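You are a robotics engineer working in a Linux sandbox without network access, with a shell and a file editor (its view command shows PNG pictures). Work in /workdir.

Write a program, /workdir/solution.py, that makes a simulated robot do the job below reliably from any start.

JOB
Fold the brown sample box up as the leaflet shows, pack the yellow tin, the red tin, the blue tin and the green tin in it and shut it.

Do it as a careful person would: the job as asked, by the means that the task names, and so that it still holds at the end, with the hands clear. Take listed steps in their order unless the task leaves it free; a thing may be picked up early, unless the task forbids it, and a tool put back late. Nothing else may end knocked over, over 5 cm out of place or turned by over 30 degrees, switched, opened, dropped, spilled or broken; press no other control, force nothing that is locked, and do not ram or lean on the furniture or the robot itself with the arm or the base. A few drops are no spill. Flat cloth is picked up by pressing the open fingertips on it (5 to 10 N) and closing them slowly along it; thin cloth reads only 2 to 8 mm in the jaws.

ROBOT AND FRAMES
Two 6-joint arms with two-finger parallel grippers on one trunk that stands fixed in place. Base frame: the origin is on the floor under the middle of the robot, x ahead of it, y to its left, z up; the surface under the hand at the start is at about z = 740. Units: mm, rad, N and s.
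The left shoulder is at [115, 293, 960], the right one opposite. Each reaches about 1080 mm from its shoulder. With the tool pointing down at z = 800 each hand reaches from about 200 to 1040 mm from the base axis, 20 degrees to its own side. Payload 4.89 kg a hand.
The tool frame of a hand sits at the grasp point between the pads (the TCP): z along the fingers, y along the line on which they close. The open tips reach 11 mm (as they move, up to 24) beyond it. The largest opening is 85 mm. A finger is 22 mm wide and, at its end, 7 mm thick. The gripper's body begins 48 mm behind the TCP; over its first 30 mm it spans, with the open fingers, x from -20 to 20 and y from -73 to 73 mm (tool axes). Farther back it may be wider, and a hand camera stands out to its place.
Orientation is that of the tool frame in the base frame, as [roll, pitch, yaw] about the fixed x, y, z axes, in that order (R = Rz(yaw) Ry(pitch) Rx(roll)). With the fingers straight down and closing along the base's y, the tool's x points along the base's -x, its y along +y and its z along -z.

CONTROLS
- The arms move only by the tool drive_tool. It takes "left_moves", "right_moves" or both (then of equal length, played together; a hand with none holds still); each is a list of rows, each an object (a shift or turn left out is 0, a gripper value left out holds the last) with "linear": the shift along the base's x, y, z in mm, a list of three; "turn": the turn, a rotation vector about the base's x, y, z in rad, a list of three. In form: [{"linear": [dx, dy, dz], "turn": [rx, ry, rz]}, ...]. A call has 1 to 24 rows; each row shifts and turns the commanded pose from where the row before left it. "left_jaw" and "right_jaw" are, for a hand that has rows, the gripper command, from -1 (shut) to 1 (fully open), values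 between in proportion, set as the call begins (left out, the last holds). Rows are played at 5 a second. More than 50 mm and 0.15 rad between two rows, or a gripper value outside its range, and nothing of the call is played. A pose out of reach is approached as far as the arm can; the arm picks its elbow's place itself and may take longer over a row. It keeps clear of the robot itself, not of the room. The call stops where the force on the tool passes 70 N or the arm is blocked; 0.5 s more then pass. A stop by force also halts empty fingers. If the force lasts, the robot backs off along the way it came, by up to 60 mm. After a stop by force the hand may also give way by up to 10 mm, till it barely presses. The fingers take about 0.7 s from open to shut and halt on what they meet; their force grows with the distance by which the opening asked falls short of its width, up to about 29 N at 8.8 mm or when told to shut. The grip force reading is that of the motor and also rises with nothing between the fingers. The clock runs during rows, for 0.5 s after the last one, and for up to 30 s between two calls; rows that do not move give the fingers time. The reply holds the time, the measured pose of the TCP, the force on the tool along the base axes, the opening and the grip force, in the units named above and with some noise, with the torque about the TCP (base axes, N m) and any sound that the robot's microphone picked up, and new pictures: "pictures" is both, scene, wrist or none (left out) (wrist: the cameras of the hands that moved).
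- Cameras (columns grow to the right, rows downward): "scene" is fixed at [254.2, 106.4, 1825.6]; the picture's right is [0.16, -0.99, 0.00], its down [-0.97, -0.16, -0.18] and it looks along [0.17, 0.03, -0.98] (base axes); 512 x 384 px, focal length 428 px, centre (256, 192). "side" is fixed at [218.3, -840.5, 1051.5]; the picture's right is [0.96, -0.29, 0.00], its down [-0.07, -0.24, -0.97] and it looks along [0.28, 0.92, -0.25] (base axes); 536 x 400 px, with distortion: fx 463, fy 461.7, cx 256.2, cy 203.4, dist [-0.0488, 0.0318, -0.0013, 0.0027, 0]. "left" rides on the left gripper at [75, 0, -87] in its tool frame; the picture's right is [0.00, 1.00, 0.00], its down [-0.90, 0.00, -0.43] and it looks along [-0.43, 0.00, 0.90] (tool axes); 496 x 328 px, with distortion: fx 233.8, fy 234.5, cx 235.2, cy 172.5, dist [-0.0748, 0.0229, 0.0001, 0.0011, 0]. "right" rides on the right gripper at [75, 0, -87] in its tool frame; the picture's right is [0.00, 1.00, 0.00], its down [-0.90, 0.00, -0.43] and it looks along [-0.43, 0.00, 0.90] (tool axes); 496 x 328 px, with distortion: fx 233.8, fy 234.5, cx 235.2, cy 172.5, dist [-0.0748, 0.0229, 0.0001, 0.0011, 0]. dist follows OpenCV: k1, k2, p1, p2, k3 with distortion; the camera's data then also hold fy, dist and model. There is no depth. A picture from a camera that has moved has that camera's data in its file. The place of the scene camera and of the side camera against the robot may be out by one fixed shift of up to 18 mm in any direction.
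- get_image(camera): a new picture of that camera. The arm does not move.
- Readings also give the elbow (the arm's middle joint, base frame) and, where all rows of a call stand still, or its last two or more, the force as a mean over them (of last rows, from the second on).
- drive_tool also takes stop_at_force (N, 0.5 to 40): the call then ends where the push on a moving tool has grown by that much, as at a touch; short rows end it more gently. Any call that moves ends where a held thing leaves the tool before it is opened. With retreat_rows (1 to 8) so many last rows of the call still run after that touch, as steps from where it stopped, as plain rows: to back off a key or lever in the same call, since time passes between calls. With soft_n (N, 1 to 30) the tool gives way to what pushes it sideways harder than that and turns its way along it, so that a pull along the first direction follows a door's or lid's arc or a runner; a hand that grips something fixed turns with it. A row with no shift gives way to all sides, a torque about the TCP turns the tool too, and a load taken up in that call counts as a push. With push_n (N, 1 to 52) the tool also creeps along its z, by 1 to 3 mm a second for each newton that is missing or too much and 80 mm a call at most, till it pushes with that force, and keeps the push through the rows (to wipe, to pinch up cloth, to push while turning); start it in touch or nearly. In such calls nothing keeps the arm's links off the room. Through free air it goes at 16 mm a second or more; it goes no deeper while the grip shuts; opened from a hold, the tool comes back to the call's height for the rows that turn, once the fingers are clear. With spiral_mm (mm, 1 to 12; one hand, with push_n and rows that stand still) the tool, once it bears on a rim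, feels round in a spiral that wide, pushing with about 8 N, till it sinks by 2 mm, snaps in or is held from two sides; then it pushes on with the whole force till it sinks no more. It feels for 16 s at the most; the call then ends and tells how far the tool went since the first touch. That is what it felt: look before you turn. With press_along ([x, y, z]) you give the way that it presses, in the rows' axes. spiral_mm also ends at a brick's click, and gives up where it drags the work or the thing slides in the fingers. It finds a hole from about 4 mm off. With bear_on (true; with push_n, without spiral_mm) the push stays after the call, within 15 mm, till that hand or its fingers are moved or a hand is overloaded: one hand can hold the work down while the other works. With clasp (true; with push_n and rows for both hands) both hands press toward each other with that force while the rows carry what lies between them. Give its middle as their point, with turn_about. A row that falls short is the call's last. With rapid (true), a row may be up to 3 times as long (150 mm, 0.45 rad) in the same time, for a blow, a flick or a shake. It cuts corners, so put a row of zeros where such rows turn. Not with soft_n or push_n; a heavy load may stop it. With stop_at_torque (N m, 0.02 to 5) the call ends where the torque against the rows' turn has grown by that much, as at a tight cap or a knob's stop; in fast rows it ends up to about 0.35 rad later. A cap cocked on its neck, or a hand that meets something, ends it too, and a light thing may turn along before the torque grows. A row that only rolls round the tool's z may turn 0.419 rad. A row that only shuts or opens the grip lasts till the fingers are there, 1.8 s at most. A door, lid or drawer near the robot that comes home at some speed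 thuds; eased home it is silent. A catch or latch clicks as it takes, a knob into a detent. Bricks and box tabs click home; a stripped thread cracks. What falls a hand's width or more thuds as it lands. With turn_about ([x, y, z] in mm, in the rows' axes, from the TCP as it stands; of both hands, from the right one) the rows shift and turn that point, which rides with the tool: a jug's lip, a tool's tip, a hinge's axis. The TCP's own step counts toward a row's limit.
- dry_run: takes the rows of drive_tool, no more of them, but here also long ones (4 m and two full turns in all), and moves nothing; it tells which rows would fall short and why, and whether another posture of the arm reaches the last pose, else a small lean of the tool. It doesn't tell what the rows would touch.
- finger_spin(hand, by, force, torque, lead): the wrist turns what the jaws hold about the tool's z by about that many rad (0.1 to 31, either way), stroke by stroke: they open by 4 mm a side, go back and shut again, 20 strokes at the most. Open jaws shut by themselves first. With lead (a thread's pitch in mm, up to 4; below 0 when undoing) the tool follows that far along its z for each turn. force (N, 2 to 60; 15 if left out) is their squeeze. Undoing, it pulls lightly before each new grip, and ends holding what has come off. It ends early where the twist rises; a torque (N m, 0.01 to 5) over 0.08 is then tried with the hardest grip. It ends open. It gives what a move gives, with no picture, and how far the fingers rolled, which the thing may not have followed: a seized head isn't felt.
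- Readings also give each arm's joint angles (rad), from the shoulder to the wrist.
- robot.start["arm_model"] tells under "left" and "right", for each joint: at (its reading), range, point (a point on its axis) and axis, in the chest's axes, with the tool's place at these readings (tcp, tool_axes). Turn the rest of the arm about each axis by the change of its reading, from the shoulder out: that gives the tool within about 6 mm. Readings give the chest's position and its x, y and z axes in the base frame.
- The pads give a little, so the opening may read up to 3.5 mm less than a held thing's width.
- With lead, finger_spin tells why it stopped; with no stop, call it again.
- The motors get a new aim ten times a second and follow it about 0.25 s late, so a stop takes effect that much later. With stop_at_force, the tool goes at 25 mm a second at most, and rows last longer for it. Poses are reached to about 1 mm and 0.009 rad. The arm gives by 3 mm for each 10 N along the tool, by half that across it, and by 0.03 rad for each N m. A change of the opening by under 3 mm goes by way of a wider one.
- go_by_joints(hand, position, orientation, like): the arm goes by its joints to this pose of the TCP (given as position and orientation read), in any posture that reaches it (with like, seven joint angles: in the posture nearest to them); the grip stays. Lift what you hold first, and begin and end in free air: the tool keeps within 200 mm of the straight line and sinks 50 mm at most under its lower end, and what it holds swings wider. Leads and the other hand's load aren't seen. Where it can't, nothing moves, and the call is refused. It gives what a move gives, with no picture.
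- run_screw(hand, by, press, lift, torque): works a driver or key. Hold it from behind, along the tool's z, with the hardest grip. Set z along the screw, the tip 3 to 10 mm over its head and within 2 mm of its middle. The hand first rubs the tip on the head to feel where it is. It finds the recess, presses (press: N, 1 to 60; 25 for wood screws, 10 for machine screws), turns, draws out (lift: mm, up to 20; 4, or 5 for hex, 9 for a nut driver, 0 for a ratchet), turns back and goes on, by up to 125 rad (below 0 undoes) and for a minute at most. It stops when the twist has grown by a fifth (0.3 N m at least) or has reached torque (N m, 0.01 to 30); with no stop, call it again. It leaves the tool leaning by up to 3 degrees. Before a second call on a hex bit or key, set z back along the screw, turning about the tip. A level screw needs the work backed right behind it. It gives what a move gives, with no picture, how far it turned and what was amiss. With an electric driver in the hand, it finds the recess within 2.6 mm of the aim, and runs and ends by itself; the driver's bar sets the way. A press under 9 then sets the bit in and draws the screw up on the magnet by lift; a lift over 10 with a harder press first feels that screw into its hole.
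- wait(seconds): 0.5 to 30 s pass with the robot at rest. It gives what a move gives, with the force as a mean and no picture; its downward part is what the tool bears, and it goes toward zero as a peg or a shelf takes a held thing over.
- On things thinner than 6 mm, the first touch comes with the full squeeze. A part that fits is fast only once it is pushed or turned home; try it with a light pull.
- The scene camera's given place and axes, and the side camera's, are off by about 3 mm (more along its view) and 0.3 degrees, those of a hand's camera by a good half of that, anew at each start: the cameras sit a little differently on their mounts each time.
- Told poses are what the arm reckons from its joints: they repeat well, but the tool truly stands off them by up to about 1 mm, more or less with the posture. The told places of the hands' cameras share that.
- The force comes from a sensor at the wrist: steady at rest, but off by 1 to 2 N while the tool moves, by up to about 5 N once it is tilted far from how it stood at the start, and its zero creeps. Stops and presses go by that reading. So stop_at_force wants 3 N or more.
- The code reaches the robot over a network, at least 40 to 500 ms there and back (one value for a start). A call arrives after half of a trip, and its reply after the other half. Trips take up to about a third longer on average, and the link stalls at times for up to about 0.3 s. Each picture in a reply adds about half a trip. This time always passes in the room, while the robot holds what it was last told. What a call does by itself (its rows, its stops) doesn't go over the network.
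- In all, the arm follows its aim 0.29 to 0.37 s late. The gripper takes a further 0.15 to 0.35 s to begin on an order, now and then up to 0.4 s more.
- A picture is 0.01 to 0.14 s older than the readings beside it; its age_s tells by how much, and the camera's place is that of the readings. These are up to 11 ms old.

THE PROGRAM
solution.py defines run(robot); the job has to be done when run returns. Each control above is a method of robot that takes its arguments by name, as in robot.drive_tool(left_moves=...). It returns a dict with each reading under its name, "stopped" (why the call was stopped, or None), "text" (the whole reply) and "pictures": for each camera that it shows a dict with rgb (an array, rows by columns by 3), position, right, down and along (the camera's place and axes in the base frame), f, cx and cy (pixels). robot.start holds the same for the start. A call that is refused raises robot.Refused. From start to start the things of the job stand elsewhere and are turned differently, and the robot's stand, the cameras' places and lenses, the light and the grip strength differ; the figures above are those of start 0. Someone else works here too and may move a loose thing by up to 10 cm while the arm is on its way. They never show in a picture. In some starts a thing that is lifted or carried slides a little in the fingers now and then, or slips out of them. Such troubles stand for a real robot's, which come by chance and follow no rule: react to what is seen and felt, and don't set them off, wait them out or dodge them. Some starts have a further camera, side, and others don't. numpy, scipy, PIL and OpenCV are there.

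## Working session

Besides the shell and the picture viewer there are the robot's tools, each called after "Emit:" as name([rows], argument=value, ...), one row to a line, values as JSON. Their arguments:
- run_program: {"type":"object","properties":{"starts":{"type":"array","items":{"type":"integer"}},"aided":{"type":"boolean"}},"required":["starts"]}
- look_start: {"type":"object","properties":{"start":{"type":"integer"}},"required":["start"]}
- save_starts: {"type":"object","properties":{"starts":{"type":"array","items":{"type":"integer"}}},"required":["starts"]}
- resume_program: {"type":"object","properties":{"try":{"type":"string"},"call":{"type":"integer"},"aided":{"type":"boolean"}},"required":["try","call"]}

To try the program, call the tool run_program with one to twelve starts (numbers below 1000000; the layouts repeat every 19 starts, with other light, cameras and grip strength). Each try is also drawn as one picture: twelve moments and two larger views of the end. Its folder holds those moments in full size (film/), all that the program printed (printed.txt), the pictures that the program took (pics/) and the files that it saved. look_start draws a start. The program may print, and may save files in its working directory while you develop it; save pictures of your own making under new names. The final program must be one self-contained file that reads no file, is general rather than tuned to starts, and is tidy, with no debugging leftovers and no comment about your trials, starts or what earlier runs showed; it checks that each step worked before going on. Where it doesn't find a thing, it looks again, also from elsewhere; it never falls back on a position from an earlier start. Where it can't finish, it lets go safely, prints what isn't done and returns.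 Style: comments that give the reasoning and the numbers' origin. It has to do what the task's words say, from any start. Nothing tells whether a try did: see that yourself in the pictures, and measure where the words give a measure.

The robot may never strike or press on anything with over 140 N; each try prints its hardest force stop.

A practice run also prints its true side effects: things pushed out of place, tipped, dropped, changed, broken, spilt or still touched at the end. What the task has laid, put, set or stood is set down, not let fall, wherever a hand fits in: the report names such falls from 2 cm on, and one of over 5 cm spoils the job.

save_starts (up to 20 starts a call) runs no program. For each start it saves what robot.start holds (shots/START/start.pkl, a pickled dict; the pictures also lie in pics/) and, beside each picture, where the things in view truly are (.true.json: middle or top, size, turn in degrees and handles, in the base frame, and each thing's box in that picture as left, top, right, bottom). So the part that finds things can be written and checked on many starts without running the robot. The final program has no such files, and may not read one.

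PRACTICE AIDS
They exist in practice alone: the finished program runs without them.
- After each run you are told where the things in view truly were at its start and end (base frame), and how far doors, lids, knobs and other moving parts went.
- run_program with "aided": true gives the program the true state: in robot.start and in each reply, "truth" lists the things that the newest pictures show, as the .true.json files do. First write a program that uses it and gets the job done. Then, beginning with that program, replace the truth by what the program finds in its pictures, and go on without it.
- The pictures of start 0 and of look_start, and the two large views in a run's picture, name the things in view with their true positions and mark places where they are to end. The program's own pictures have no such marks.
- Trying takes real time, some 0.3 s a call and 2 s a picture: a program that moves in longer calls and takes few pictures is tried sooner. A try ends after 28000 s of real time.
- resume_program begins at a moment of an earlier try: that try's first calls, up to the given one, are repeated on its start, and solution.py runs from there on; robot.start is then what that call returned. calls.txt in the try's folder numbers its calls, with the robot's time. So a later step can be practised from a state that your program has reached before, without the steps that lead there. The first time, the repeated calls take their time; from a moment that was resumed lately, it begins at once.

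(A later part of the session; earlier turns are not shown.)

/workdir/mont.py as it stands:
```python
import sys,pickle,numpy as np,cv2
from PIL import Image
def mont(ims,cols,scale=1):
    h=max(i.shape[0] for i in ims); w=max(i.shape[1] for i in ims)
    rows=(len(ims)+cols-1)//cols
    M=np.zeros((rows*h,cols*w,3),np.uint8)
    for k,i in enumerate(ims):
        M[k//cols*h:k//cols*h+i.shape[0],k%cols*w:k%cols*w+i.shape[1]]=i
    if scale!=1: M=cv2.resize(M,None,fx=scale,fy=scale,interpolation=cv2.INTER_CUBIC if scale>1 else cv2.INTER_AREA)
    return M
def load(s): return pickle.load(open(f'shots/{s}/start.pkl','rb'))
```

View /workdir/v/a.png

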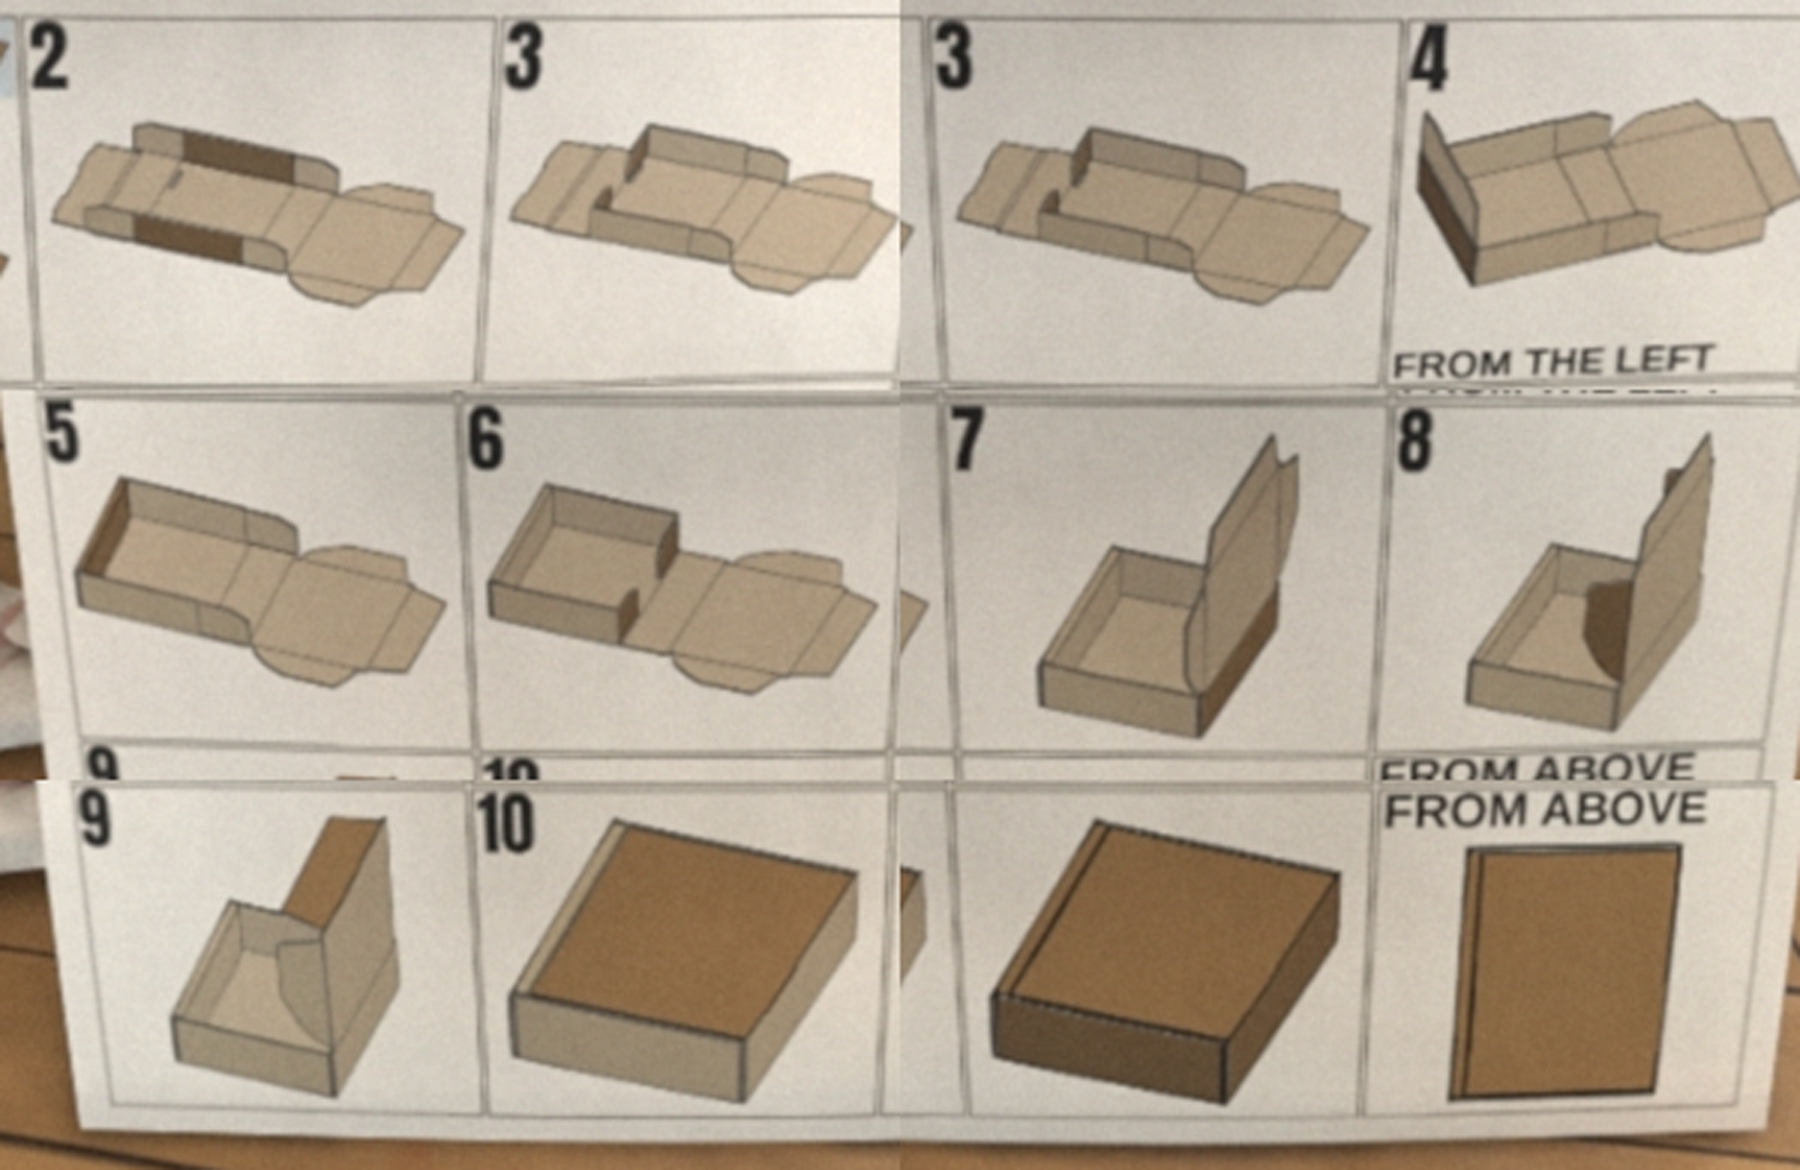

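View /workdir/v/b.png

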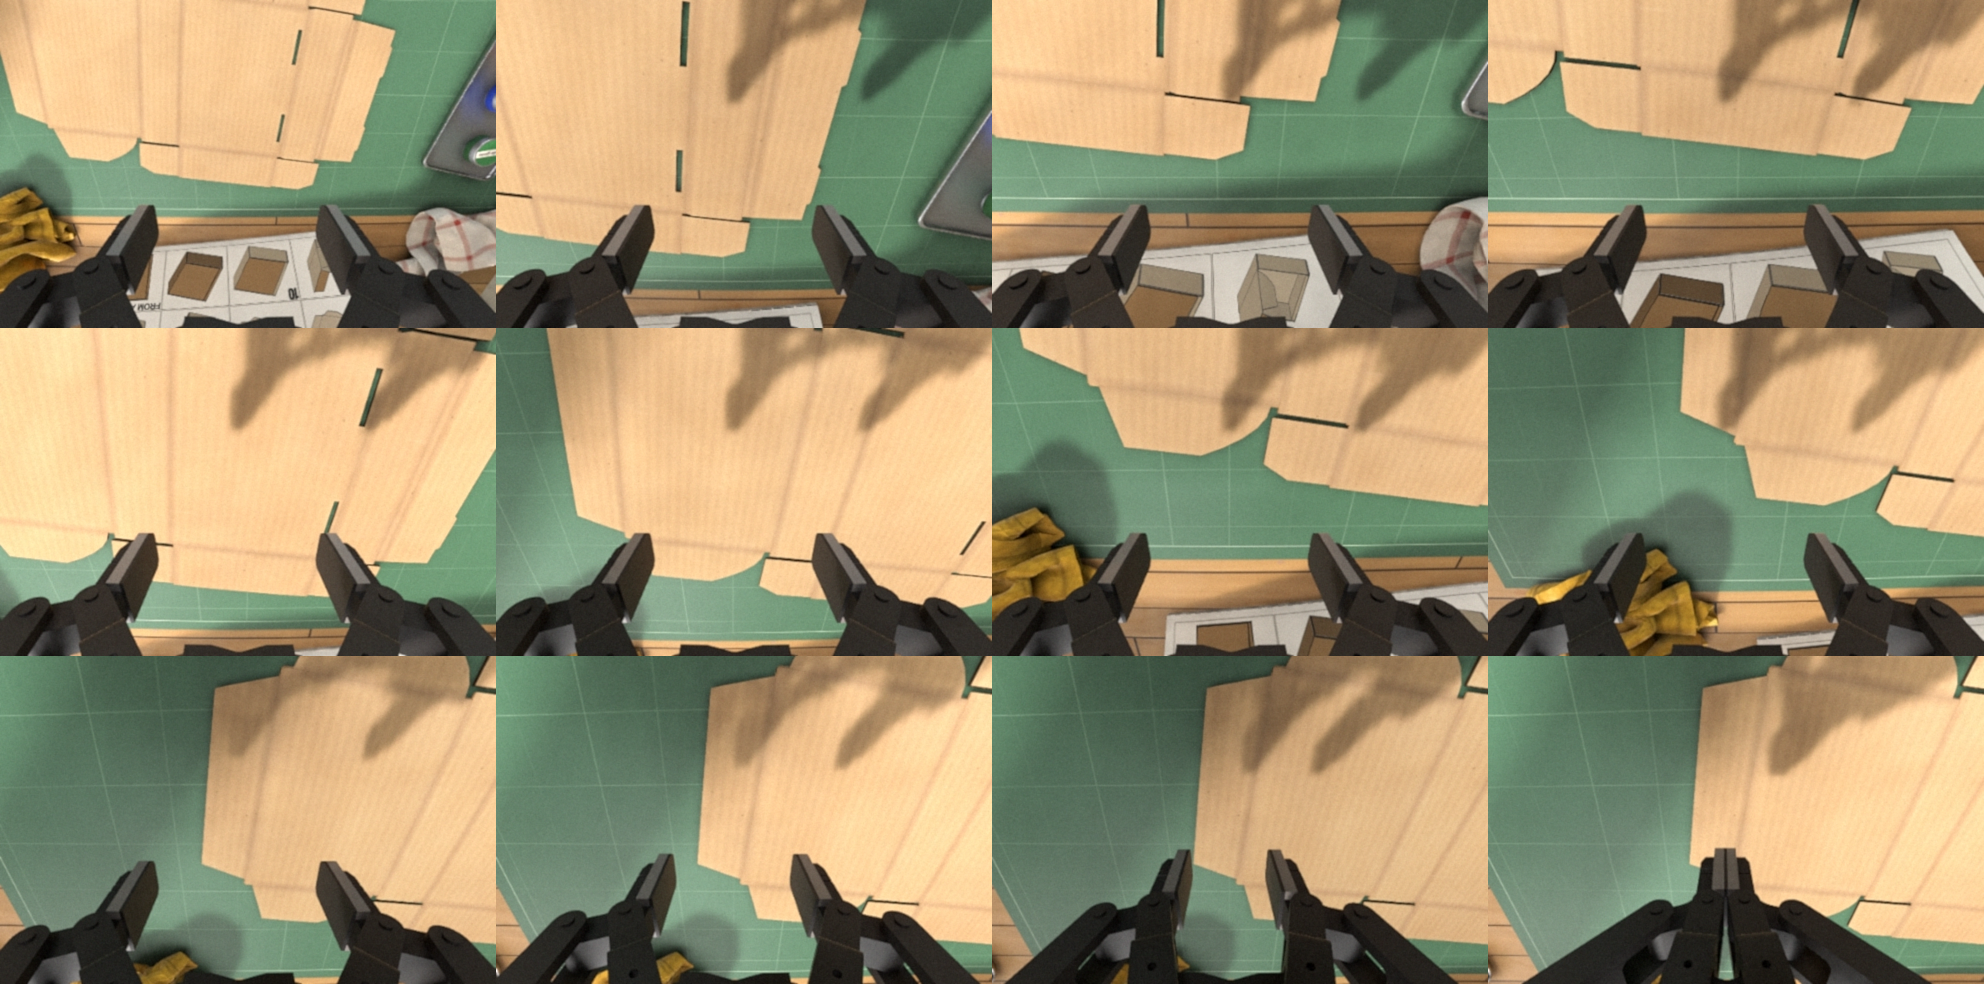

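```bash
cd /workdir; cat > geo.py <<'E'
import json,numpy as np,cv2
from PIL import Image
def loadpic(path):
    j=json.load(open(path+'.json')); j={k:(np.array(v) if isinstance(v,list) else v) for k,v in j.items()}
    j['rgb']=np.array(Image.open(path+'.png').convert('RGB')); return j
def project(c,P):
    d=np.asarray(P,float)-c['position']; z=d@c['along']; x=d@c['right']/z; y=d@c['down']/z
    r2=x*x+y*y
    if 'dist' in c:
        k1,k2,p1,p2,k3=c['dist']; g=1+k1*r2+k2*r2*r2+k3*r2**3
        x,y=x*g+2*p1*x*y+p2*(r2+2*x*x),y*g+p1*(r2+2*y*y)+2*p2*x*y
    u=c['f']*x+c['cx']; v=c.get('fy',c['f'])*y+c['cy']
    bad=(z<1)|(r2>2.5)
    return np.where(bad,-1e4,u),np.where(bad,-1e4,v)
E
python3 -c "
from geo import *
P='runs/002_start0/pics/'
a=np.radians(-7.3); X=np.array([np.cos(a),np.sin(a),0]);Y=np.array([-np.sin(a),np.cos(a),0]);O=np.array([468.3,-99.6,743])
s=4
xs=np.arange(-150,150,1/s); ys=np.arange(-300,190,1/s)
G=O+xs[:,None,None]*X+ys[None,:,None]*Y
acc=np.zeros(G.shape);W=np.zeros(G.shape[:2])
for n in (16,17,19,20,21,22,24,25,26):
    c=loadpic(P+'%03d_right'%n); u,v=project(c,G)
    im=cv2.remap(c['rgb'],(u-.5).astype('f4'),(v-.5).astype('f4'),cv2.INTER_CUBIC)
    w=((u>2)&(u<494)&(v>2)&(v<200))/np.linalg.norm(G-c['position'],axis=2)**14
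    acc+=im*w[...,None];W+=w
im=(acc/(W[...,None]+1e-99)).astype('u1').copy()
for x in range(-140,150,20):
    cv2.line(im,(0,(x+150)*s),(10,(x+150)*s),(255,255,255));cv2.putText(im,str(x),(12,(x+150)*s+4),0,.5,(255,255,255))
for y in range(-280,190,20):
    cv2.putText(im,str(y),((y+300)*s-10,25),0,.5,(255,255,255))
    for x in range(-140,150,20): cv2.circle(im,((y+300)*s,(x+150)*s),1,(0,0,255),-1)
Image.fromarray(im).save('v/a.png')
"; cat runs/002_start0/pics/026_right.json; ls runs/002_start0/film; python3 - <<'E'
import json,glob,numpy as np
for s in range(19):
    T={}
    for f in glob.glob(f'/workdir/shots/{s}/pics/*.true.json'):
        for t in json.load(open(f))['things']: T[t['name']]=t
    b=T['brown sample box']; a=np.radians(b['yaw']+180); X=np.array([np.cos(a),np.sin(a),0]);Y=np.array([-np.sin(a),np.cos(a),0])
    L=lambda p:[round(float((np.array(p)-b['centre'])@X),1),round(float((np.array(p)-b['centre'])@Y),1)]
    for k,t in T.items():
        if 'pivot' in t:
            globals().setdefault('D',{}).setdefault(k,[]).append(L(t['centre'])+L(t['pivot'])+(L(t['handles'][0]) if 'handles' in t else [0,0])+t['shut_open'])
for k,v in D.items(): print(k,len(v),np.mean(v,0).round(1),np.std(v,0).round(1)[:4])
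E
```

```text
{"position": [384.7, -360.5, 907.8], "right": [0.0039, 1.0, 0.0001], "down": [0.9018, -0.0036, 0.4321], "along": [0.4321, -0.0015, -0.9018], "f": 233.8, "cx": 235.2, "cy": 172.5, "fy": 234.5, "dist": [-0.0748, 0.0229, 0.0001, 0.0011, 0], "model": "radial", "age_s": 0.112}00_0s.png
01_6s.png
02_12s.png
03_18s.png
04_25s.png
05_31s.png
06_31s.png
07_38s.png
08_41s.png
09_43s.png
10_45s.png
11_46s.png
brown sample box left front ear 14 [110.3  95.3 111.2  66.  100.6 118.1  90.    0. ] [0.6 0.8 0.5 0.7]
brown sample box front wall 13 [-0.1 93.4 -0.1 69.2  0.   0.  90.   0. ] [0.5 0.4 0.5 0.4]
brown sample box wall top 10 [-1.000e-01  1.208e+02 -1.000e-01  1.174e+02  0.000e+00  0.000e+00
  9.000e+01  0.000e+00] [0.8 0.3 0.9 0.3]
brown sample box left side 18 [110.6   0.3  86.6   0.3   0.    0.   90.    0. ] [0.4 0.6 0.3 0.7]
brown sample box inner wall 8 [ 0.000e+00  1.479e+02 -1.000e-01  1.240e+02 -1.000e-01  1.634e+02
  9.000e+01  0.000e+00] [1.  0.3 0.7 0.4]
brown sample box left back ear 18 [ 110.6  -92.5  111.2  -65.5  101.  -112.9   90.     0. ] [0.7 0.8 0.6 0.8]
brown sample box right front ear 5 [-111.    95.  -111.3   65.7 -106.4  117.9   90.     0. ] [0.5 0.6 0.5 0.7]
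brown sample box back wall 19 [  0.1 -93.1   0.1 -69.    0.    0.   90.    0. ] [0.6 0.3 0.7 0.4]
brown sample box right side 6 [-1.106e+02 -2.000e-01 -8.640e+01 -1.000e-01  0.000e+00  0.000e+00
  9.000e+01  0.000e+00] [0.4 1.  0.5 0.4]
brown sample box lid 10 [   0.5 -181.2    0.4 -116.8    0.     0.    90.     0. ] [1.  0.4 0.9 0.4]
brown sample box left lid wing 11 [  99.8 -184.2   82.1 -181.3  114.  -195.3   90.     0. ] [1.1 0.7 1.  0.7]
brown sample box right back ear 6 [-109.9  -93.1 -110.7  -66.  -105.5 -113.9   90.     0. ] [0.6 0.7 0.4 0.7]
brown sample box right lid wing 5 [ -99.9 -183.9  -81.5 -181.3 -113.8 -195.2   90.     0. ] [0.9 0.6 0.9 0.4]
brown sample box lid flap 6 [-0.000e+00 -2.648e+02 -0.000e+00 -2.448e+02 -1.000e-01 -2.769e+02
  9.000e+01  0.000e+00] [1.4 0.4 1.1 0.4]
```

View /workdir/v/a.png

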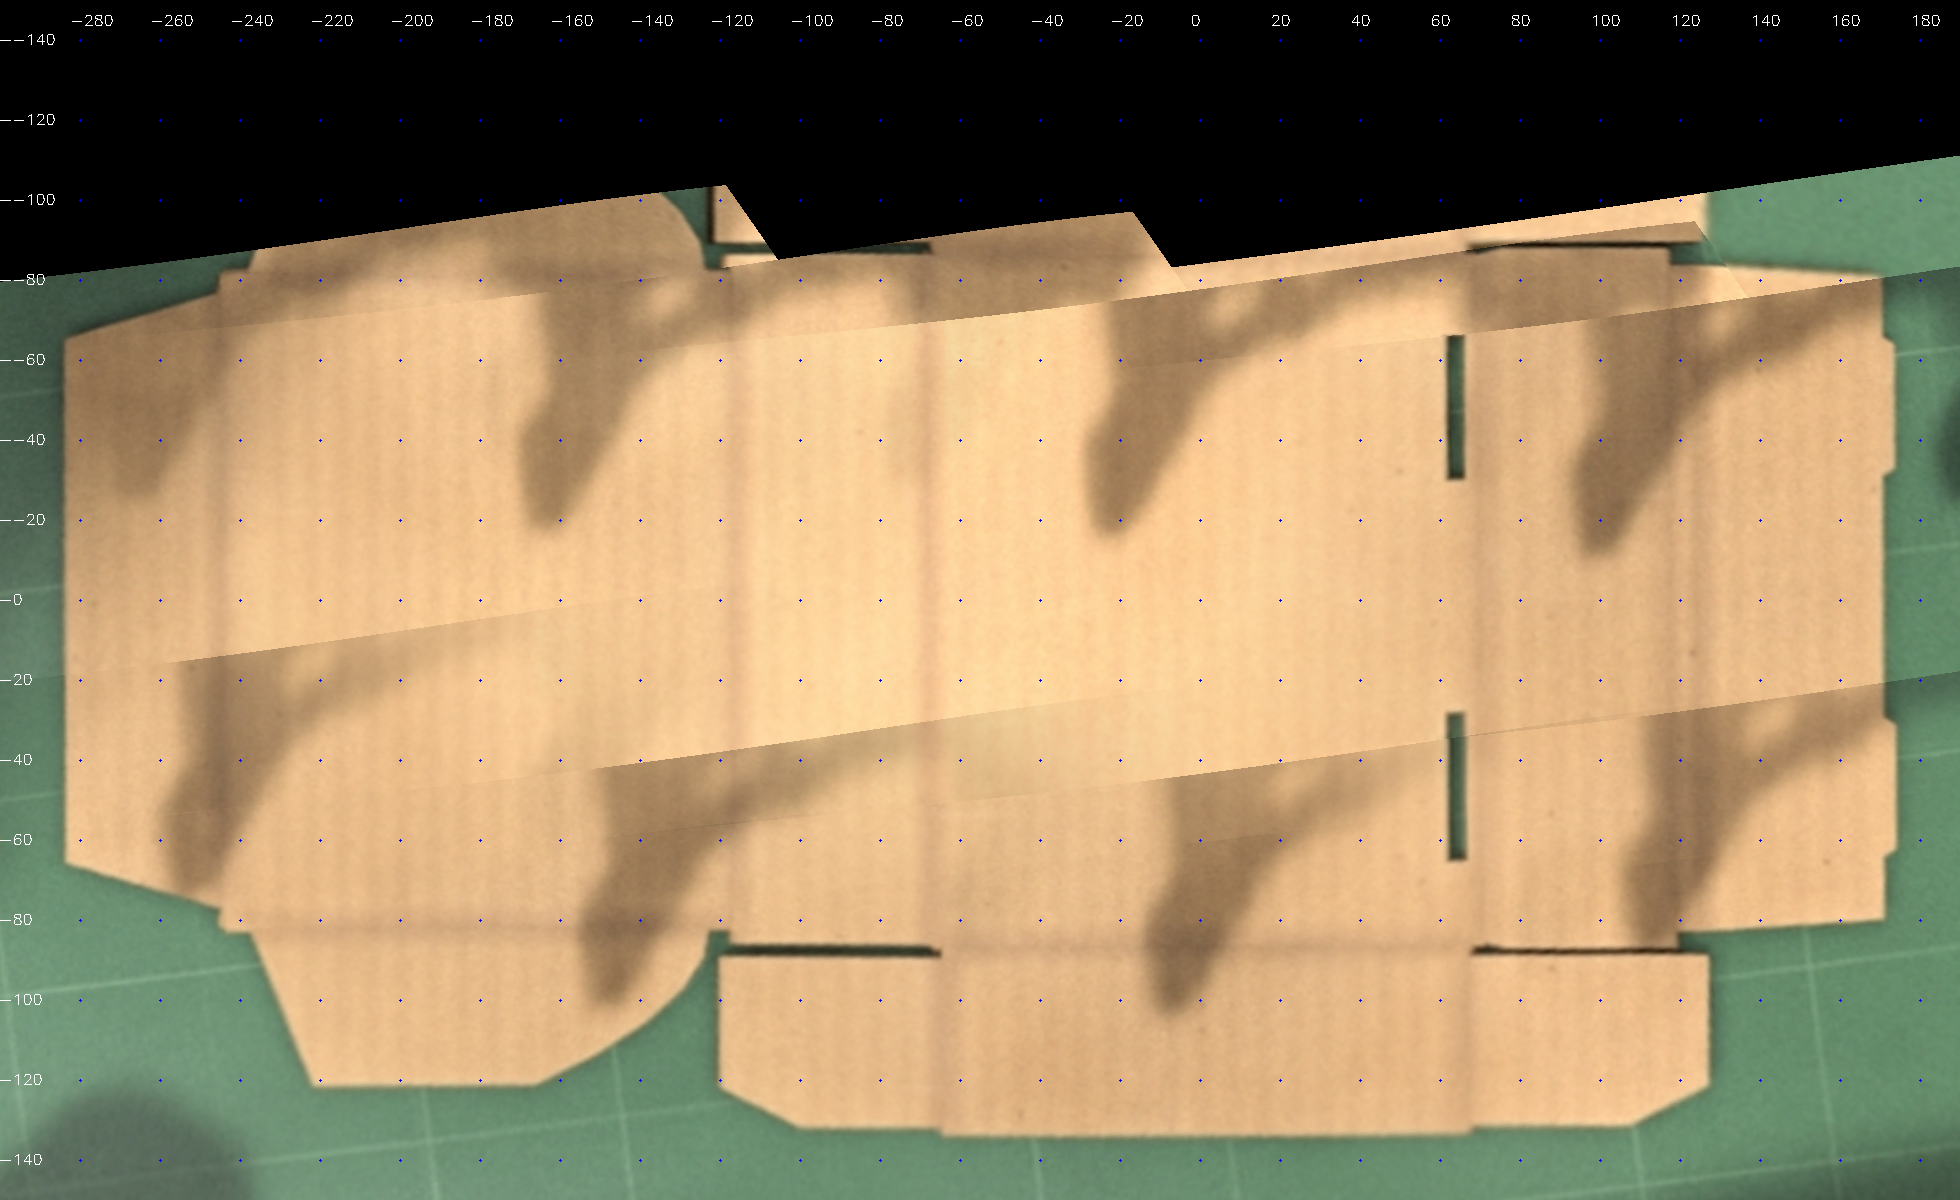

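```bash
cd /workdir
cat > lib1.py <<'E'
import numpy as np, cv2, pickle, time, json
from scipy.spatial.transform import Rotation as Rot
np.set_printoptions(precision=1,suppress=True,linewidth=200)
rad=np.radians
def unit(v):
    v=np.asarray(v,float); return v/np.linalg.norm(v)
def frame(z,y=None,x=None):
    z=unit(z)
    if y is not None:
        y=np.asarray(y,float); y=unit(y-z*(y@z)); x=np.cross(y,z)
    else:
        x=np.asarray(x,float); x=unit(x-z*(x@z)); y=np.cross(z,x)
    return np.column_stack([x,y,z])
def rv(v): return Rot.from_rotvec(v).as_matrix()
def RX(d): return rv([rad(d),0,0])
def RY(d): return rv([0,rad(d),0])
def RZ(d): return rv([0,0,rad(d)])
DOWN=np.diag([-1.,1,-1])
def tipz(w): return 24-57.15+np.sqrt(57.15**2-(w/2-5.5)**2)
def jawcmd(w): return float(np.clip(w/42.5-1,-1,1))
SHORT={'left side':'Ls','right side':'Rs','left front ear':'Lfe','right front ear':'Rfe','front wall':'FW','wall top':'WT','inner wall':'IW','left back ear':'Lbe','right back ear':'Rbe','back wall':'BW','lid':'Lid','left lid wing':'Lw','right lid wing':'Rw','lid flap':'Fl'}
class Arms:
    """poses are in the box frame (z=0 on the mat)"""
    def __init__(s,robot,O,ang):
        s.r=robot; s.last=robot.start; s.p={}; s.R={}; s.O=np.array([O[0],O[1],740.]); s.B=RZ(ang); s.n=0
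        s.w={h:s.last[h+'_width'] for h in('left','right')}
        s.f0={h:np.zeros(3) for h in('left','right')}
        for h in('left','right'): s.sync(h)
    def meas(s,h):
        return s.B.T@(np.array(s.last[h+'_position'],float)-s.O), s.B.T@Rot.from_euler('xyz',s.last[h+'_orientation']).as_matrix()
    def sync(s,h): s.p[h],s.R[h]=s.meas(h)
    def rebase(s,O,ang):
        O=np.array([O[0],O[1],740.]); B=RZ(ang)
        for h in s.p:
            s.p[h]=B.T@(s.B@s.p[h]+s.O-O); s.R[h]=B.T@s.B@s.R[h]
        s.O,s.B=O,B
    def force(s,h): return s.B.T@np.array(s.last[h+'_ft_force'])-s.f0[h]
    def tare(s,h): s.f0[h]=s.B.T@np.array(s.last[h+'_ft_force'])
    def tip(s,h):
        p,R=s.meas(h); return p+R[:,2]*tipz(s.last[h+'_width'])
    def rows(s,h,path,step,astep):
        rows=[]; p0,R0=s.p[h],s.R[h]
        for p,R in path:
            d=p-p0; w=Rot.from_matrix(R@R0.T).as_rotvec()
            n=max(1,int(np.ceil(max(np.linalg.norm(d)/step,np.linalg.norm(w)/astep)-1e-6)))
            rows+=[{'linear':(s.B@d/n).tolist(),'turn':(s.B@w/n).tolist()}]*n; p0,R0=p,R
        return rows
    def play(s,paths,step=40,astep=0.13,w=None,pics=None,hold=0,tag='',**kw):
        rows={h:s.rows(h,paths[h],step,astep) for h in paths}
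        n=max(len(r) for r in rows.values())+hold
        for h in rows: rows[h]=rows[h]+[{'linear':[0,0,0]}]*(n-len(rows[h]))
        for i in range(0,n,24):
            a={h+'_moves':rows[h][i:i+24] for h in rows}
            for h in (w or {}): a[h+'_jaw']=jawcmd(w[h]); s.w[h]=w[h]
            if pics and i+24>=n: a['pictures']=pics
            s.last=s.r.drive_tool(**a,**kw); s.n+=1
            if s.last['stopped']: break
        for h in paths:
            if s.last['stopped'] or 'push_n' in kw or 'soft_n' in kw: s.sync(h)
            else: s.p[h],s.R[h]=paths[h][-1]
        snd=[l for l in s.last['text'].split('\n') if not l.startswith(('left','right','chest','time'))]
        if tag or s.last['stopped'] or snd:
            print('#%d t%.0f'%(s.n,s.last['time']),tag,*['| %s tip %s F %s w%.1f'%(h[0],s.tip(h),s.force(h),s.last[h+'_width']) for h in paths],('STOP '+str(s.last['stopped'])[:90]) if s.last['stopped'] else '',' '.join(snd)[:200])
        if pics: s.truth(s.last)
        return s.last
    def tcp(s,h,tip,R,w=None,off=(0,0,0)):
        w=s.w[h] if w is None else w
        return np.array(tip,float)-R@(np.array(off,float)+[0,0,tipz(w)]),R
    def go(s,h,tip=None,R=None,w=None,off=(0,0,0),**kw):
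        R=s.R[h] if R is None else R
        pose=(s.p[h],R) if tip is None else s.tcp(h,tip,R,w,off)
        return s.play({h:[pose]},w=None if w is None else {h:w},**kw)
    def by(s,h,d,**kw): return s.play({h:[(s.p[h]+d,s.R[h])]},**kw)
    def path(s,h,pts,off=(0,0,0),w=None,**kw):
        return s.play({h:[s.tcp(h,t,R,w,off) for t,R in pts]},w=None if w is None else {h:w},**kw)
    def truth(s,r):
        T=r.get('truth')
        if not T: return
        if isinstance(T,dict): T=T['things']
        o=[]
        for t in T:
            n=t['name'].replace('brown sample box ','')
            if n in SHORT: o.append('%s %.0f'%(SHORT[n],t['now']))
            if n=='brown sample box':
                s.box=t; o.insert(0,'box %s yaw %.0f tilt %s;'%(s.B.T@(np.array(t['centre'])-s.O),t['yaw'],t['tilt']))
        print('    T:',' '.join(o))
    def look(s,*cams):
        for c in cams:
            r=s.r.get_image(camera=c); s.truth(r)
        return r
E
cat > mk.sh <<'E'
#!/bin/bash
cat lib1.py $1 > solution.py
E
chmod +x mk.sh
cat > e1.py <<'E'
def run(robot):
    A=Arms(robot,(468.3,-99.6),-7.3)
    A.rebase((0,0),0)
    for R,w in ((RZ(-17)@DOWN,0),(RZ(73)@DOWN,0),(RZ(73)@DOWN,30),(RZ(73)@DOWN,85)):
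        A.go('right',[330,-470,140],R,w=w,hold=3,tag='sil'); A.look('side')
    A.rebase((468.3,-99.6),-7.3)
    Rh=RX(35)@DOWN
    A.go('right',[0,-60,150],Rh,w=0)
    A.go('right',[20,-45,15],Rh,hold=2,tag='above'); A.tare('right')
    A.by('right',[0,0,-20],stop_at_force=4,tag='touch')
    A.by('right',[0,0,0],hold=2,tag='rest')
    A.by('right',[0,0,-3],hold=2,tag='press')
    Rl=RZ(-90)@DOWN
    A.go('left',[145,60,200],Rl,w=0)
    A.go('left',[150,30,12],Rl,hold=2,tag='above'); A.tare('left')
    A.by('left',[0,0,-20],stop_at_force=3,tag='touch')
    A.by('left',[0,0,0],hold=2,tag='rest',pics='both')
    z=A.tip('left')[2]+A.force('left')[2]*0.3
    print('z',z)
    A.go('left',[150,30,z+0.2],Rl,hold=2,tag='skim')
    for x in (143,142,141,140.5):
        A.go('left',[x,30,z+0.2],Rl,hold=2,tag='in %s'%x)
    for a in (5,10,15,20,30,45,60,75,90):
        A.go('left',[86.5+7+47*np.cos(rad(a)),30,z+47*np.sin(rad(a))*(1 if a<=30 else .6)+(0 if a<=30 else 5)],Rl,hold=2,tag='arc %s'%a)
        if a in (10,20,45,90): A.look('side')
    A.go('left',[150,30,30],Rl,hold=2,tag='back',pics='both'); A.look('side')
    robot.wait(seconds=10); A.look('side')
E
./mk.sh e1.py
```

```text
(no output)
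```

Emit:
run_program(starts=[0], aided=true)

```text
start 0: the program ran to its end; ended at 63 s after 39 calls; force stops 0; side effects: sample box is still touched; picture: runs/003_start0/film.png
truly, at the start (base frame, mm): brown sample box middle [468.0, -100.0, 741.0], turned 173.0 degrees; yellow tin middle [343.0, 262.0, 754.0], turned -122.0 degrees; brown sample box inside top [468.0, -101.0, 743.0], turned 173.0 degrees; red tin middle [413.0, 264.0, 754.0], turned -108.0 degrees; blue tin middle [478.0, 234.0, 754.0], turned -94.0 degrees; green tin middle [548.0, 235.0, 754.0], turned -80.0 degrees; brown sample box left front ear middle [590.0, -19.0, 741.0], turned to -0.0 degrees (shut 90.0, open 0.0); brown sample box front wall middle [480.0, -7.0, 741.0], turned to -0.0 degrees (shut 90.0, open 0.0); brown sample box wall top middle [483.0, 20.0, 741.0], turned to -0.0 degrees (shut 90.0, open 0.0); brown sample box left side middle [578.0, -113.0, 741.0], turned to 0.0 degrees (shut 90.0, open 0.0); brown sample box inner wall middle [487.0, 47.0, 741.0], turned to 0.0 degrees (shut 90.0, open 0.0); sample box leaflet middle [805.0, -105.0, 873.0], turned -83.0 degrees; brown sample box left back ear middle [566.0, -205.0, 741.0], turned to 0.0 degrees (shut 90.0, open 0.0); brown sample box right front ear middle [370.0, 9.0, 741.0], turned to -0.0 degrees (shut 90.0, open 0.0); brown sample box back wall middle [457.0, -192.0, 741.0], turned to -0.0 degrees (shut 90.0, open 0.0); brown sample box right side middle [358.0, -86.0, 741.0], turned to 0.0 degrees (shut 90.0, open 0.0)
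truly, at the end (base frame, mm): brown sample box middle [468.0, -100.0, 741.0], turned 173.0 degrees; yellow tin middle [343.0, 262.0, 754.0], turned -122.0 degrees; brown sample box inside top [468.0, -101.0, 743.0], turned 173.0 degrees; red tin middle [413.0, 264.0, 754.0], turned -108.0 degrees; blue tin middle [478.0, 234.0, 754.0], turned -94.0 degrees; green tin middle [548.0, 235.0, 754.0], turned -80.0 degrees; brown sample box back wall middle [457.0, -192.0, 741.0], turned to 0.0 degrees (shut 90.0, open 0.0); brown sample box left side middle [578.0, -114.0, 742.0], turned to 0.1 degrees (shut 90.0, open 0.0); brown sample box left front ear middle [590.0, -19.0, 742.0], turned to -0.0 degrees (shut 90.0, open 0.0); brown sample box left back ear middle [566.0, -206.0, 742.0], turned to 0.1 degrees (shut 90.0, open 0.0); brown sample box lid middle [445.0, -280.0, 741.0], turned to -0.0 degrees (shut 90.0, open 0.0); brown sample box right back ear middle [347.0, -178.0, 742.0], turned to 0.1 degrees (shut 90.0, open 0.0); brown sample box right side middle [358.0, -86.0, 742.0], turned to 0.0 degrees (shut 90.0, open 0.0); brown sample box left lid wing middle [544.0, -295.0, 741.0], turned to 0.0 degrees (shut 90.0, open 0.0); brown sample box front wall middle [480.0, -7.0, 742.0], turned to -0.0 degrees (shut 90.0, open 0.0); brown sample box right lid wing middle [346.0, -270.0, 742.0], turned to 0.0 degrees (shut 90.0, open 0.0)
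truly, parts that move: brown sample box left front ear turns from 90 (shut) to 0 (open) degrees: -0 at the start, -0 to -0 on the way, -0 at the end; brown sample box front wall turns from 90 (shut) to 0 (open) degrees: -0 at the start, -0 to -0 on the way, -0 at the end; brown sample box wall top turns from 90 (shut) to 0 (open) degrees: -0 at the start, -0 to -0 on the way, -0 at the end; brown sample box left side turns from 90 (shut) to 0 (open) degrees: 0 at the start, 0 to 0.1 on the way, 0.1 at the end; brown sample box inner wall turns from 90 (shut) to 0 (open) degrees: 0 at the start, 0 to 0 on the way, 0 at the end; brown sample box left back ear turns from 90 (shut) to 0 (open) degrees: 0 at the start, 0 to 0.1 on the way, 0.1 at the end; brown sample box right front ear turns from 90 (shut) to 0 (open) degrees: -0 at the start, -0 to -0 on the way, -0 at the end; brown sample box back wall turns from 90 (shut) to 0 (open) degrees: -0 at the start, -0 to -0 on the way, 0 at the end
e now lies on the row's line, as far along as the tool got
#8 t20 rest | r tip [ 18.1 -44.4   5.6] F [-0.4  0.6  0.4] w0.0  
#9 t22 press | r tip [ 18.2 -44.5   4.9] F [-2.   0.7  7. ] w0.0  
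#11 t28 above | l tip [148.8  30.3  12.8] F [ 0.8 -0.3 -0.1] w0.0  
#12 t29 touch | l tip [148.6  30.4   0.8] F [0.1 0.5 1.1] w0.0 STOP stopped in row 1 (left hand): the force on the tool changed by as much as was asked; the c stopped in row 1 (left hand): the force on the tool changed by as much as was asked; the commanded pose now lies on the row's line, as far along as the tool got
#13 t31 rest | l tip [148.6  30.4   0.9] F [0.2 0.2 1. ] w0.0  
    T: box [-0.2 -0.4  1. ] yaw 173 tilt 0; BW 0 Ls 0 Lfe -0 Lbe 0 Lid -0 Rbe 0 Rs 0 Lw 0 FW -0 Rw 0
z 1.1652742313204023
#14 t32 skim | l tip [149.9  29.8   0.9] F [-0.1 -0.  -0.1] w0.0  
#15 t34 in 143 | l tip [143.5  29.7   1.4] F [0.1 0.4 0. ] w0.0  
#16 t35 in 142 | l tip [142.7  29.5   1.5] F [-0.8 -0.  -0.3] w0.0  
#17 t36 in 141 | l tip [141.4  30.2   1.4] F [-1.2  0.7  0.9] w0.0  
#18 t38 in 140.5 | l tip [141.4  30.2   1.4] F [-1.   0.4  0.6] w0.0  
#19 t39 arc 5 | l tip [140.6  30.    5.3] F [-0.6  1.1  0.5] w0.0  
#20 t40 arc 10 | l tip [140.2  30.1   9.6] F [-0.9  0.8  0. ] w0.0  
    T: box [-0.2 -0.4  1. ] yaw 173 tilt 0; BW 0 Ls 0 Lfe -0 Lbe 0 Lid -0 Rbe 0 Rs 0 Lw 0 FW -0 WT -0
#21 t42 arc 15 | l tip [139.1  29.9  12.9] F [-0.8  0.7 -0.3] w0.0  
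#22 t43 arc 20 | l tip [138.2  29.3  17. ] F [-0.3 -0.  -0.1] w0.0  
    T: box [-0.2 -0.4  1. ] yaw 173 tilt 0; BW 0 Ls 0 Lfe -0 Lbe 0 Lid -0 Rbe 0 Rs 0 Lw 0 FW -0 WT -0
#23 t45 arc 30 | l tip [134.9  29.8  23.9] F [ 0.3 -0.3  0.8] w0.0  
#24 t46 arc 45 | l tip [126.9  29.8  26.2] F [-0.2  0.6  0.4] w0.0  
    T: box [-0.2 -0.4  1. ] yaw 173 tilt 0; BW 0 Ls 0 Lfe -0 Lbe 0 Lid -0 Rbe 0 Rs 0 FW -0 Lw 0 WT -0
#25 t48 arc 60 | l tip [117.4  30.1  30.4] F [-0.5 -0.1  0.5] w0.0  
#26 t49 arc 75 | l tip [106.5  30.4  33.1] F [0.1 0.4 1. ] w0.0  
#27 t50 arc 90 | l tip [94.  30.2 34.1] F [-0.1  0.5  0.1] w0.0  
    T: box [-0.2 -0.4  1. ] yaw 173 tilt 0; BW 0 Ls 0 Lfe -0 Lbe 0 FW -0 Lid -0 Rbe 0 WT -0 Rs 0 Lw 0
#28 t52 back | l tip [150.   30.4  29.6] F [-0.1  0.6  0.3] w0.0  
    T: box [-0.2 -0.4  1. ] yaw 173 tilt 0; BW 0 Ls 0 Lfe -0 Lbe 0 Lid -0 Rbe 0 Rs 0 Lw 0 FW -0 Rw 0
    T: box [-0.2 -0.4  1. ] yaw 173 tilt 0; BW 0 Ls 0 Lfe -0 Lbe 0 Lid -0 Rbe 0 Rs 0 Lw 0 FW -0 Rw 0
    T: box [-0.2 -0.4  1. ] yaw 173 tilt 0; BW 0 Ls 0 Lfe -0 Lbe 0 Lid -0 Rbe 0 Rs 0 Lw 0 FW -0 Rw 0
```

```bash
cd /workdir; head -12 runs/003_start0/printed.txt | cut -c1-150; ls runs/003_start0/pics | grep png | tr '\n' ' '; cat > show.py <<'E'
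# usage: show.py run cols scale pat[:x0,y0,x1,y1] ...
import sys,glob,re
from mont import *
run=sorted(glob.glob('runs/%03d_*'%int(sys.argv[1].split('.')[0])))[0] if sys.argv[1].isdigit() else sys.argv[1]
ims=[]
for a in sys.argv[4:]:
    pat,_,crop=a.partition(':')
    fs=sorted(glob.glob(f'{run}/film/*.png')) if pat=='film' else sorted(f for f in glob.glob(f'{run}/pics/*.png')+glob.glob(f'{run}/film/*.png')+glob.glob(f'{run}/*.png') if re.search(pat,f.split('/')[-1]))
    for f in fs:
        if f.endswith('film.png'): continue
        i=np.array(Image.open(f).convert('RGB'))
        if crop: x0,y0,x1,y1=map(int,crop.split(',')); i=i[y0:y1,x0:x1]
        s=float(sys.argv[3]); i=cv2.resize(i,None,fx=s,fy=s,interpolation=cv2.INTER_CUBIC if s>1 else cv2.INTER_AREA)
        cv2.putText(i,f.split('/')[-1][:-4],(2,12),0,.45,(255,0,0),1); ims.append(i)
M=mont(ims,min(len(ims),int(sys.argv[2]))); Image.fromarray(M).save('v/a.png'); print(len(ims),M.shape)
E
python3 show.py 3 4 1 '0(0[1-9]|10)_side:60,0,460,400'; cp v/a.png v/b.png;  python3 -c "
from PIL import Image
print(Image.open('/workdir/runs/003_start0/film/00_0s.png').size,Image.open('/workdir/runs/003_start0/film.png').size)"
```

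```text
#1 t4 sil | r tip [ 329.1 -469.4  140.7] F [ 0.3 -0.1 -0.4] w0.0  
    T: box [ 468. -100.    1.] yaw 173 tilt 0; Fl 0 Rw 0 Lid 0 Lw 0 Rbe 0 BW -0 Lbe 0
#2 t8 sil | r tip [ 329.4 -469.2  140.8] F [ 0.5  0.  -0.2] w0.0  
    T: box [ 468. -100.    1.] yaw 173 tilt 0; Fl 0 Rw 0 Lid 0 Lw 0 Rbe 0 BW -0 Lbe 0
#3 t10 sil | r tip [ 329.4 -469.3  140.4] F [0.3 0.  0.4] w30.1  
    T: box [ 468. -100.    1.] yaw 173 tilt 0; Fl 0 Rw 0 Lid 0 Lw 0 Rbe 0 BW -0 Lbe 0
#4 t12 sil | r tip [ 329.3 -469.3  140.8] F [0.4 0.2 0.7] w84.8  
    T: box [ 468. -100.    1.] yaw 173 tilt 0; Fl 0 Rw 0 Lid 0 Lw 0 Rbe 0 BW -0 Lbe 0 Rs 0
#6 t18 above | r tip [ 18.3 -44.3  16. ] F [-0.  -0.4  0.8] w0.0  
#7 t19 touch | r tip [ 18.2 -44.3   5.5] F [-0.   0.3  0.4] w0.0 STOP stopped in row 1 (right hand): the force on the tool changed by as much as was a
#8 t20 rest | r tip [ 18.1 -44.4   5.6] F [-0.4  0.6  0.4] w0.0  
#9 t22 press | r tip [ 18.2 -44.5   4.9] F [-2.   0.7  7. ] w0.0  
000_left.png 000_right.png 000_scene.png 000_side.png 002_side.png 005_side.png 007_side.png 009_side.png 021_left.png 021_scene.png 030_side.png 034_side.png 037_side.png 042_side.png 043_left.png 043_scene.png 044_side.png 047_side.png 4 (400, 1600, 3)
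(640, 400) (1280, 1000)
```

View /workdir/v/b.png

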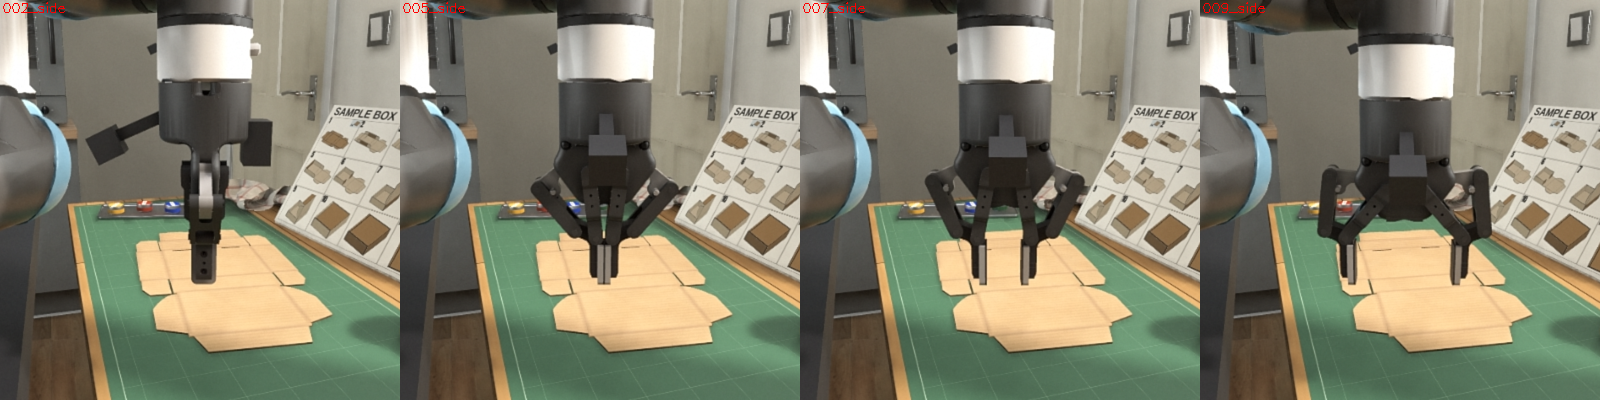

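View /workdir/runs/003_start0/film.png

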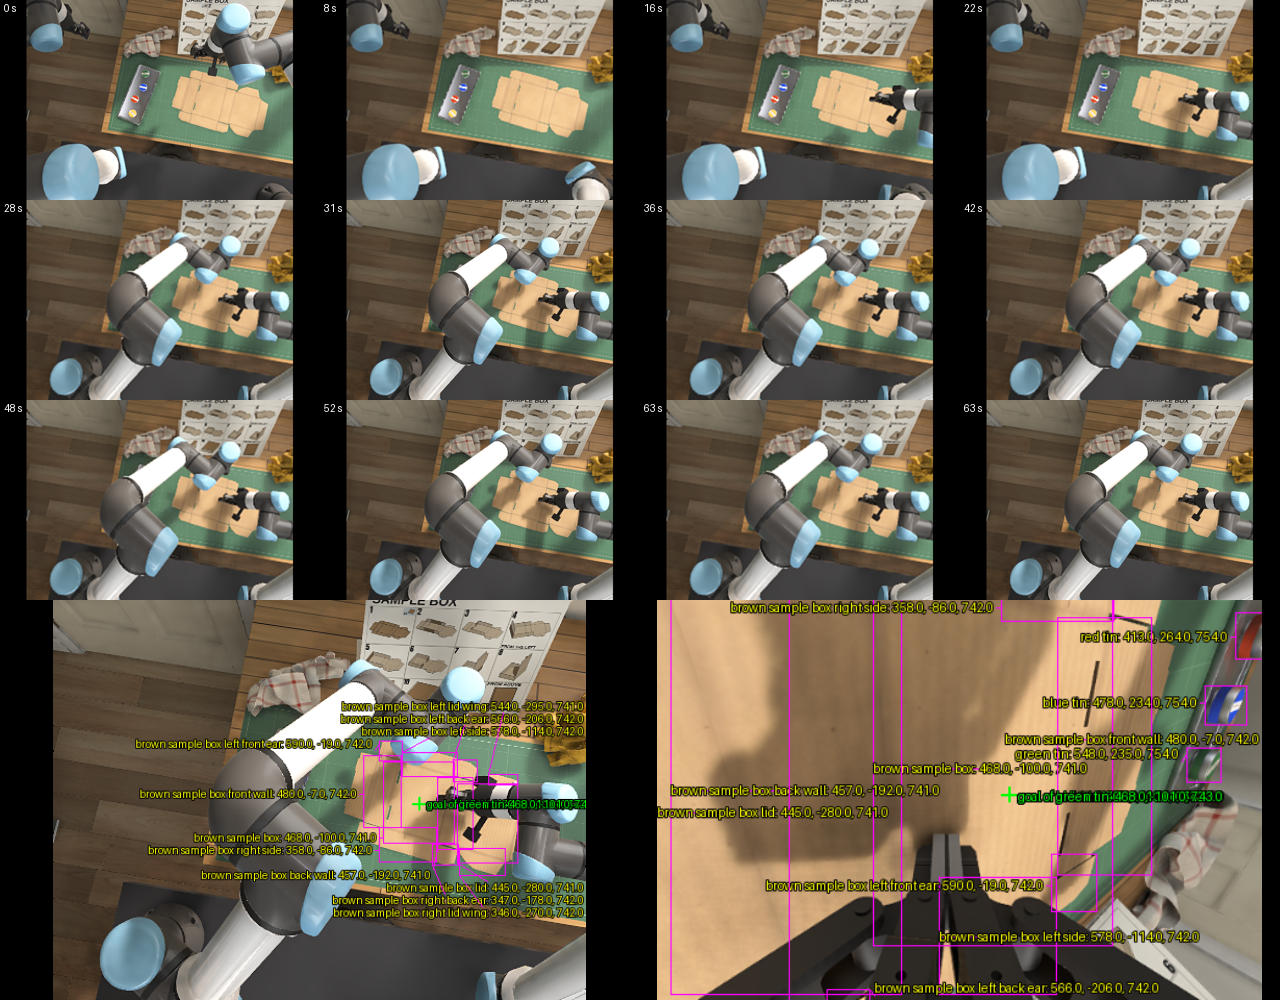

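```bash
cd /workdir; python3 -c "
from geo import *
from mont import mont
P='runs/003_start0/pics/'
ims=[]
for n,w,ax in ((2,0,0),(5,0,1),(9,85,1)):
    c=loadpic(P+'%03d_side'%n); a=np.radians(-17); X=np.array([np.cos(a),np.sin(a),0])
    s=4; xs=np.arange(-80,80,1/s); zs=np.arange(170,-15,-1/s)
    G=np.array([329.4,-469.3,880.7])+xs[None,:,None]*X+zs[:,None,None]*np.array([0,0,1])
    u,v=project(c,G); im=cv2.remap(c['rgb'],(u-.5).astype('f4'),(v-.5).astype('f4'),cv2.INTER_CUBIC)
    im=(255*(im/255.)**.55).astype('u1').copy()
    for x in range(-80,80,10):
        for z in range(-10,170,10): cv2.circle(im,((x+80)*s,(170-z)*s),1,(255,0,0) if x and z else (0,0,255),-1)
    ims.append(im)
Image.fromarray(mont(ims,3)).save('v/a.png')
"; python3 show.py 3 2 1.5 '021_left'; cp v/a.png v/b.png
```

```text
1 (492, 744, 3)
```

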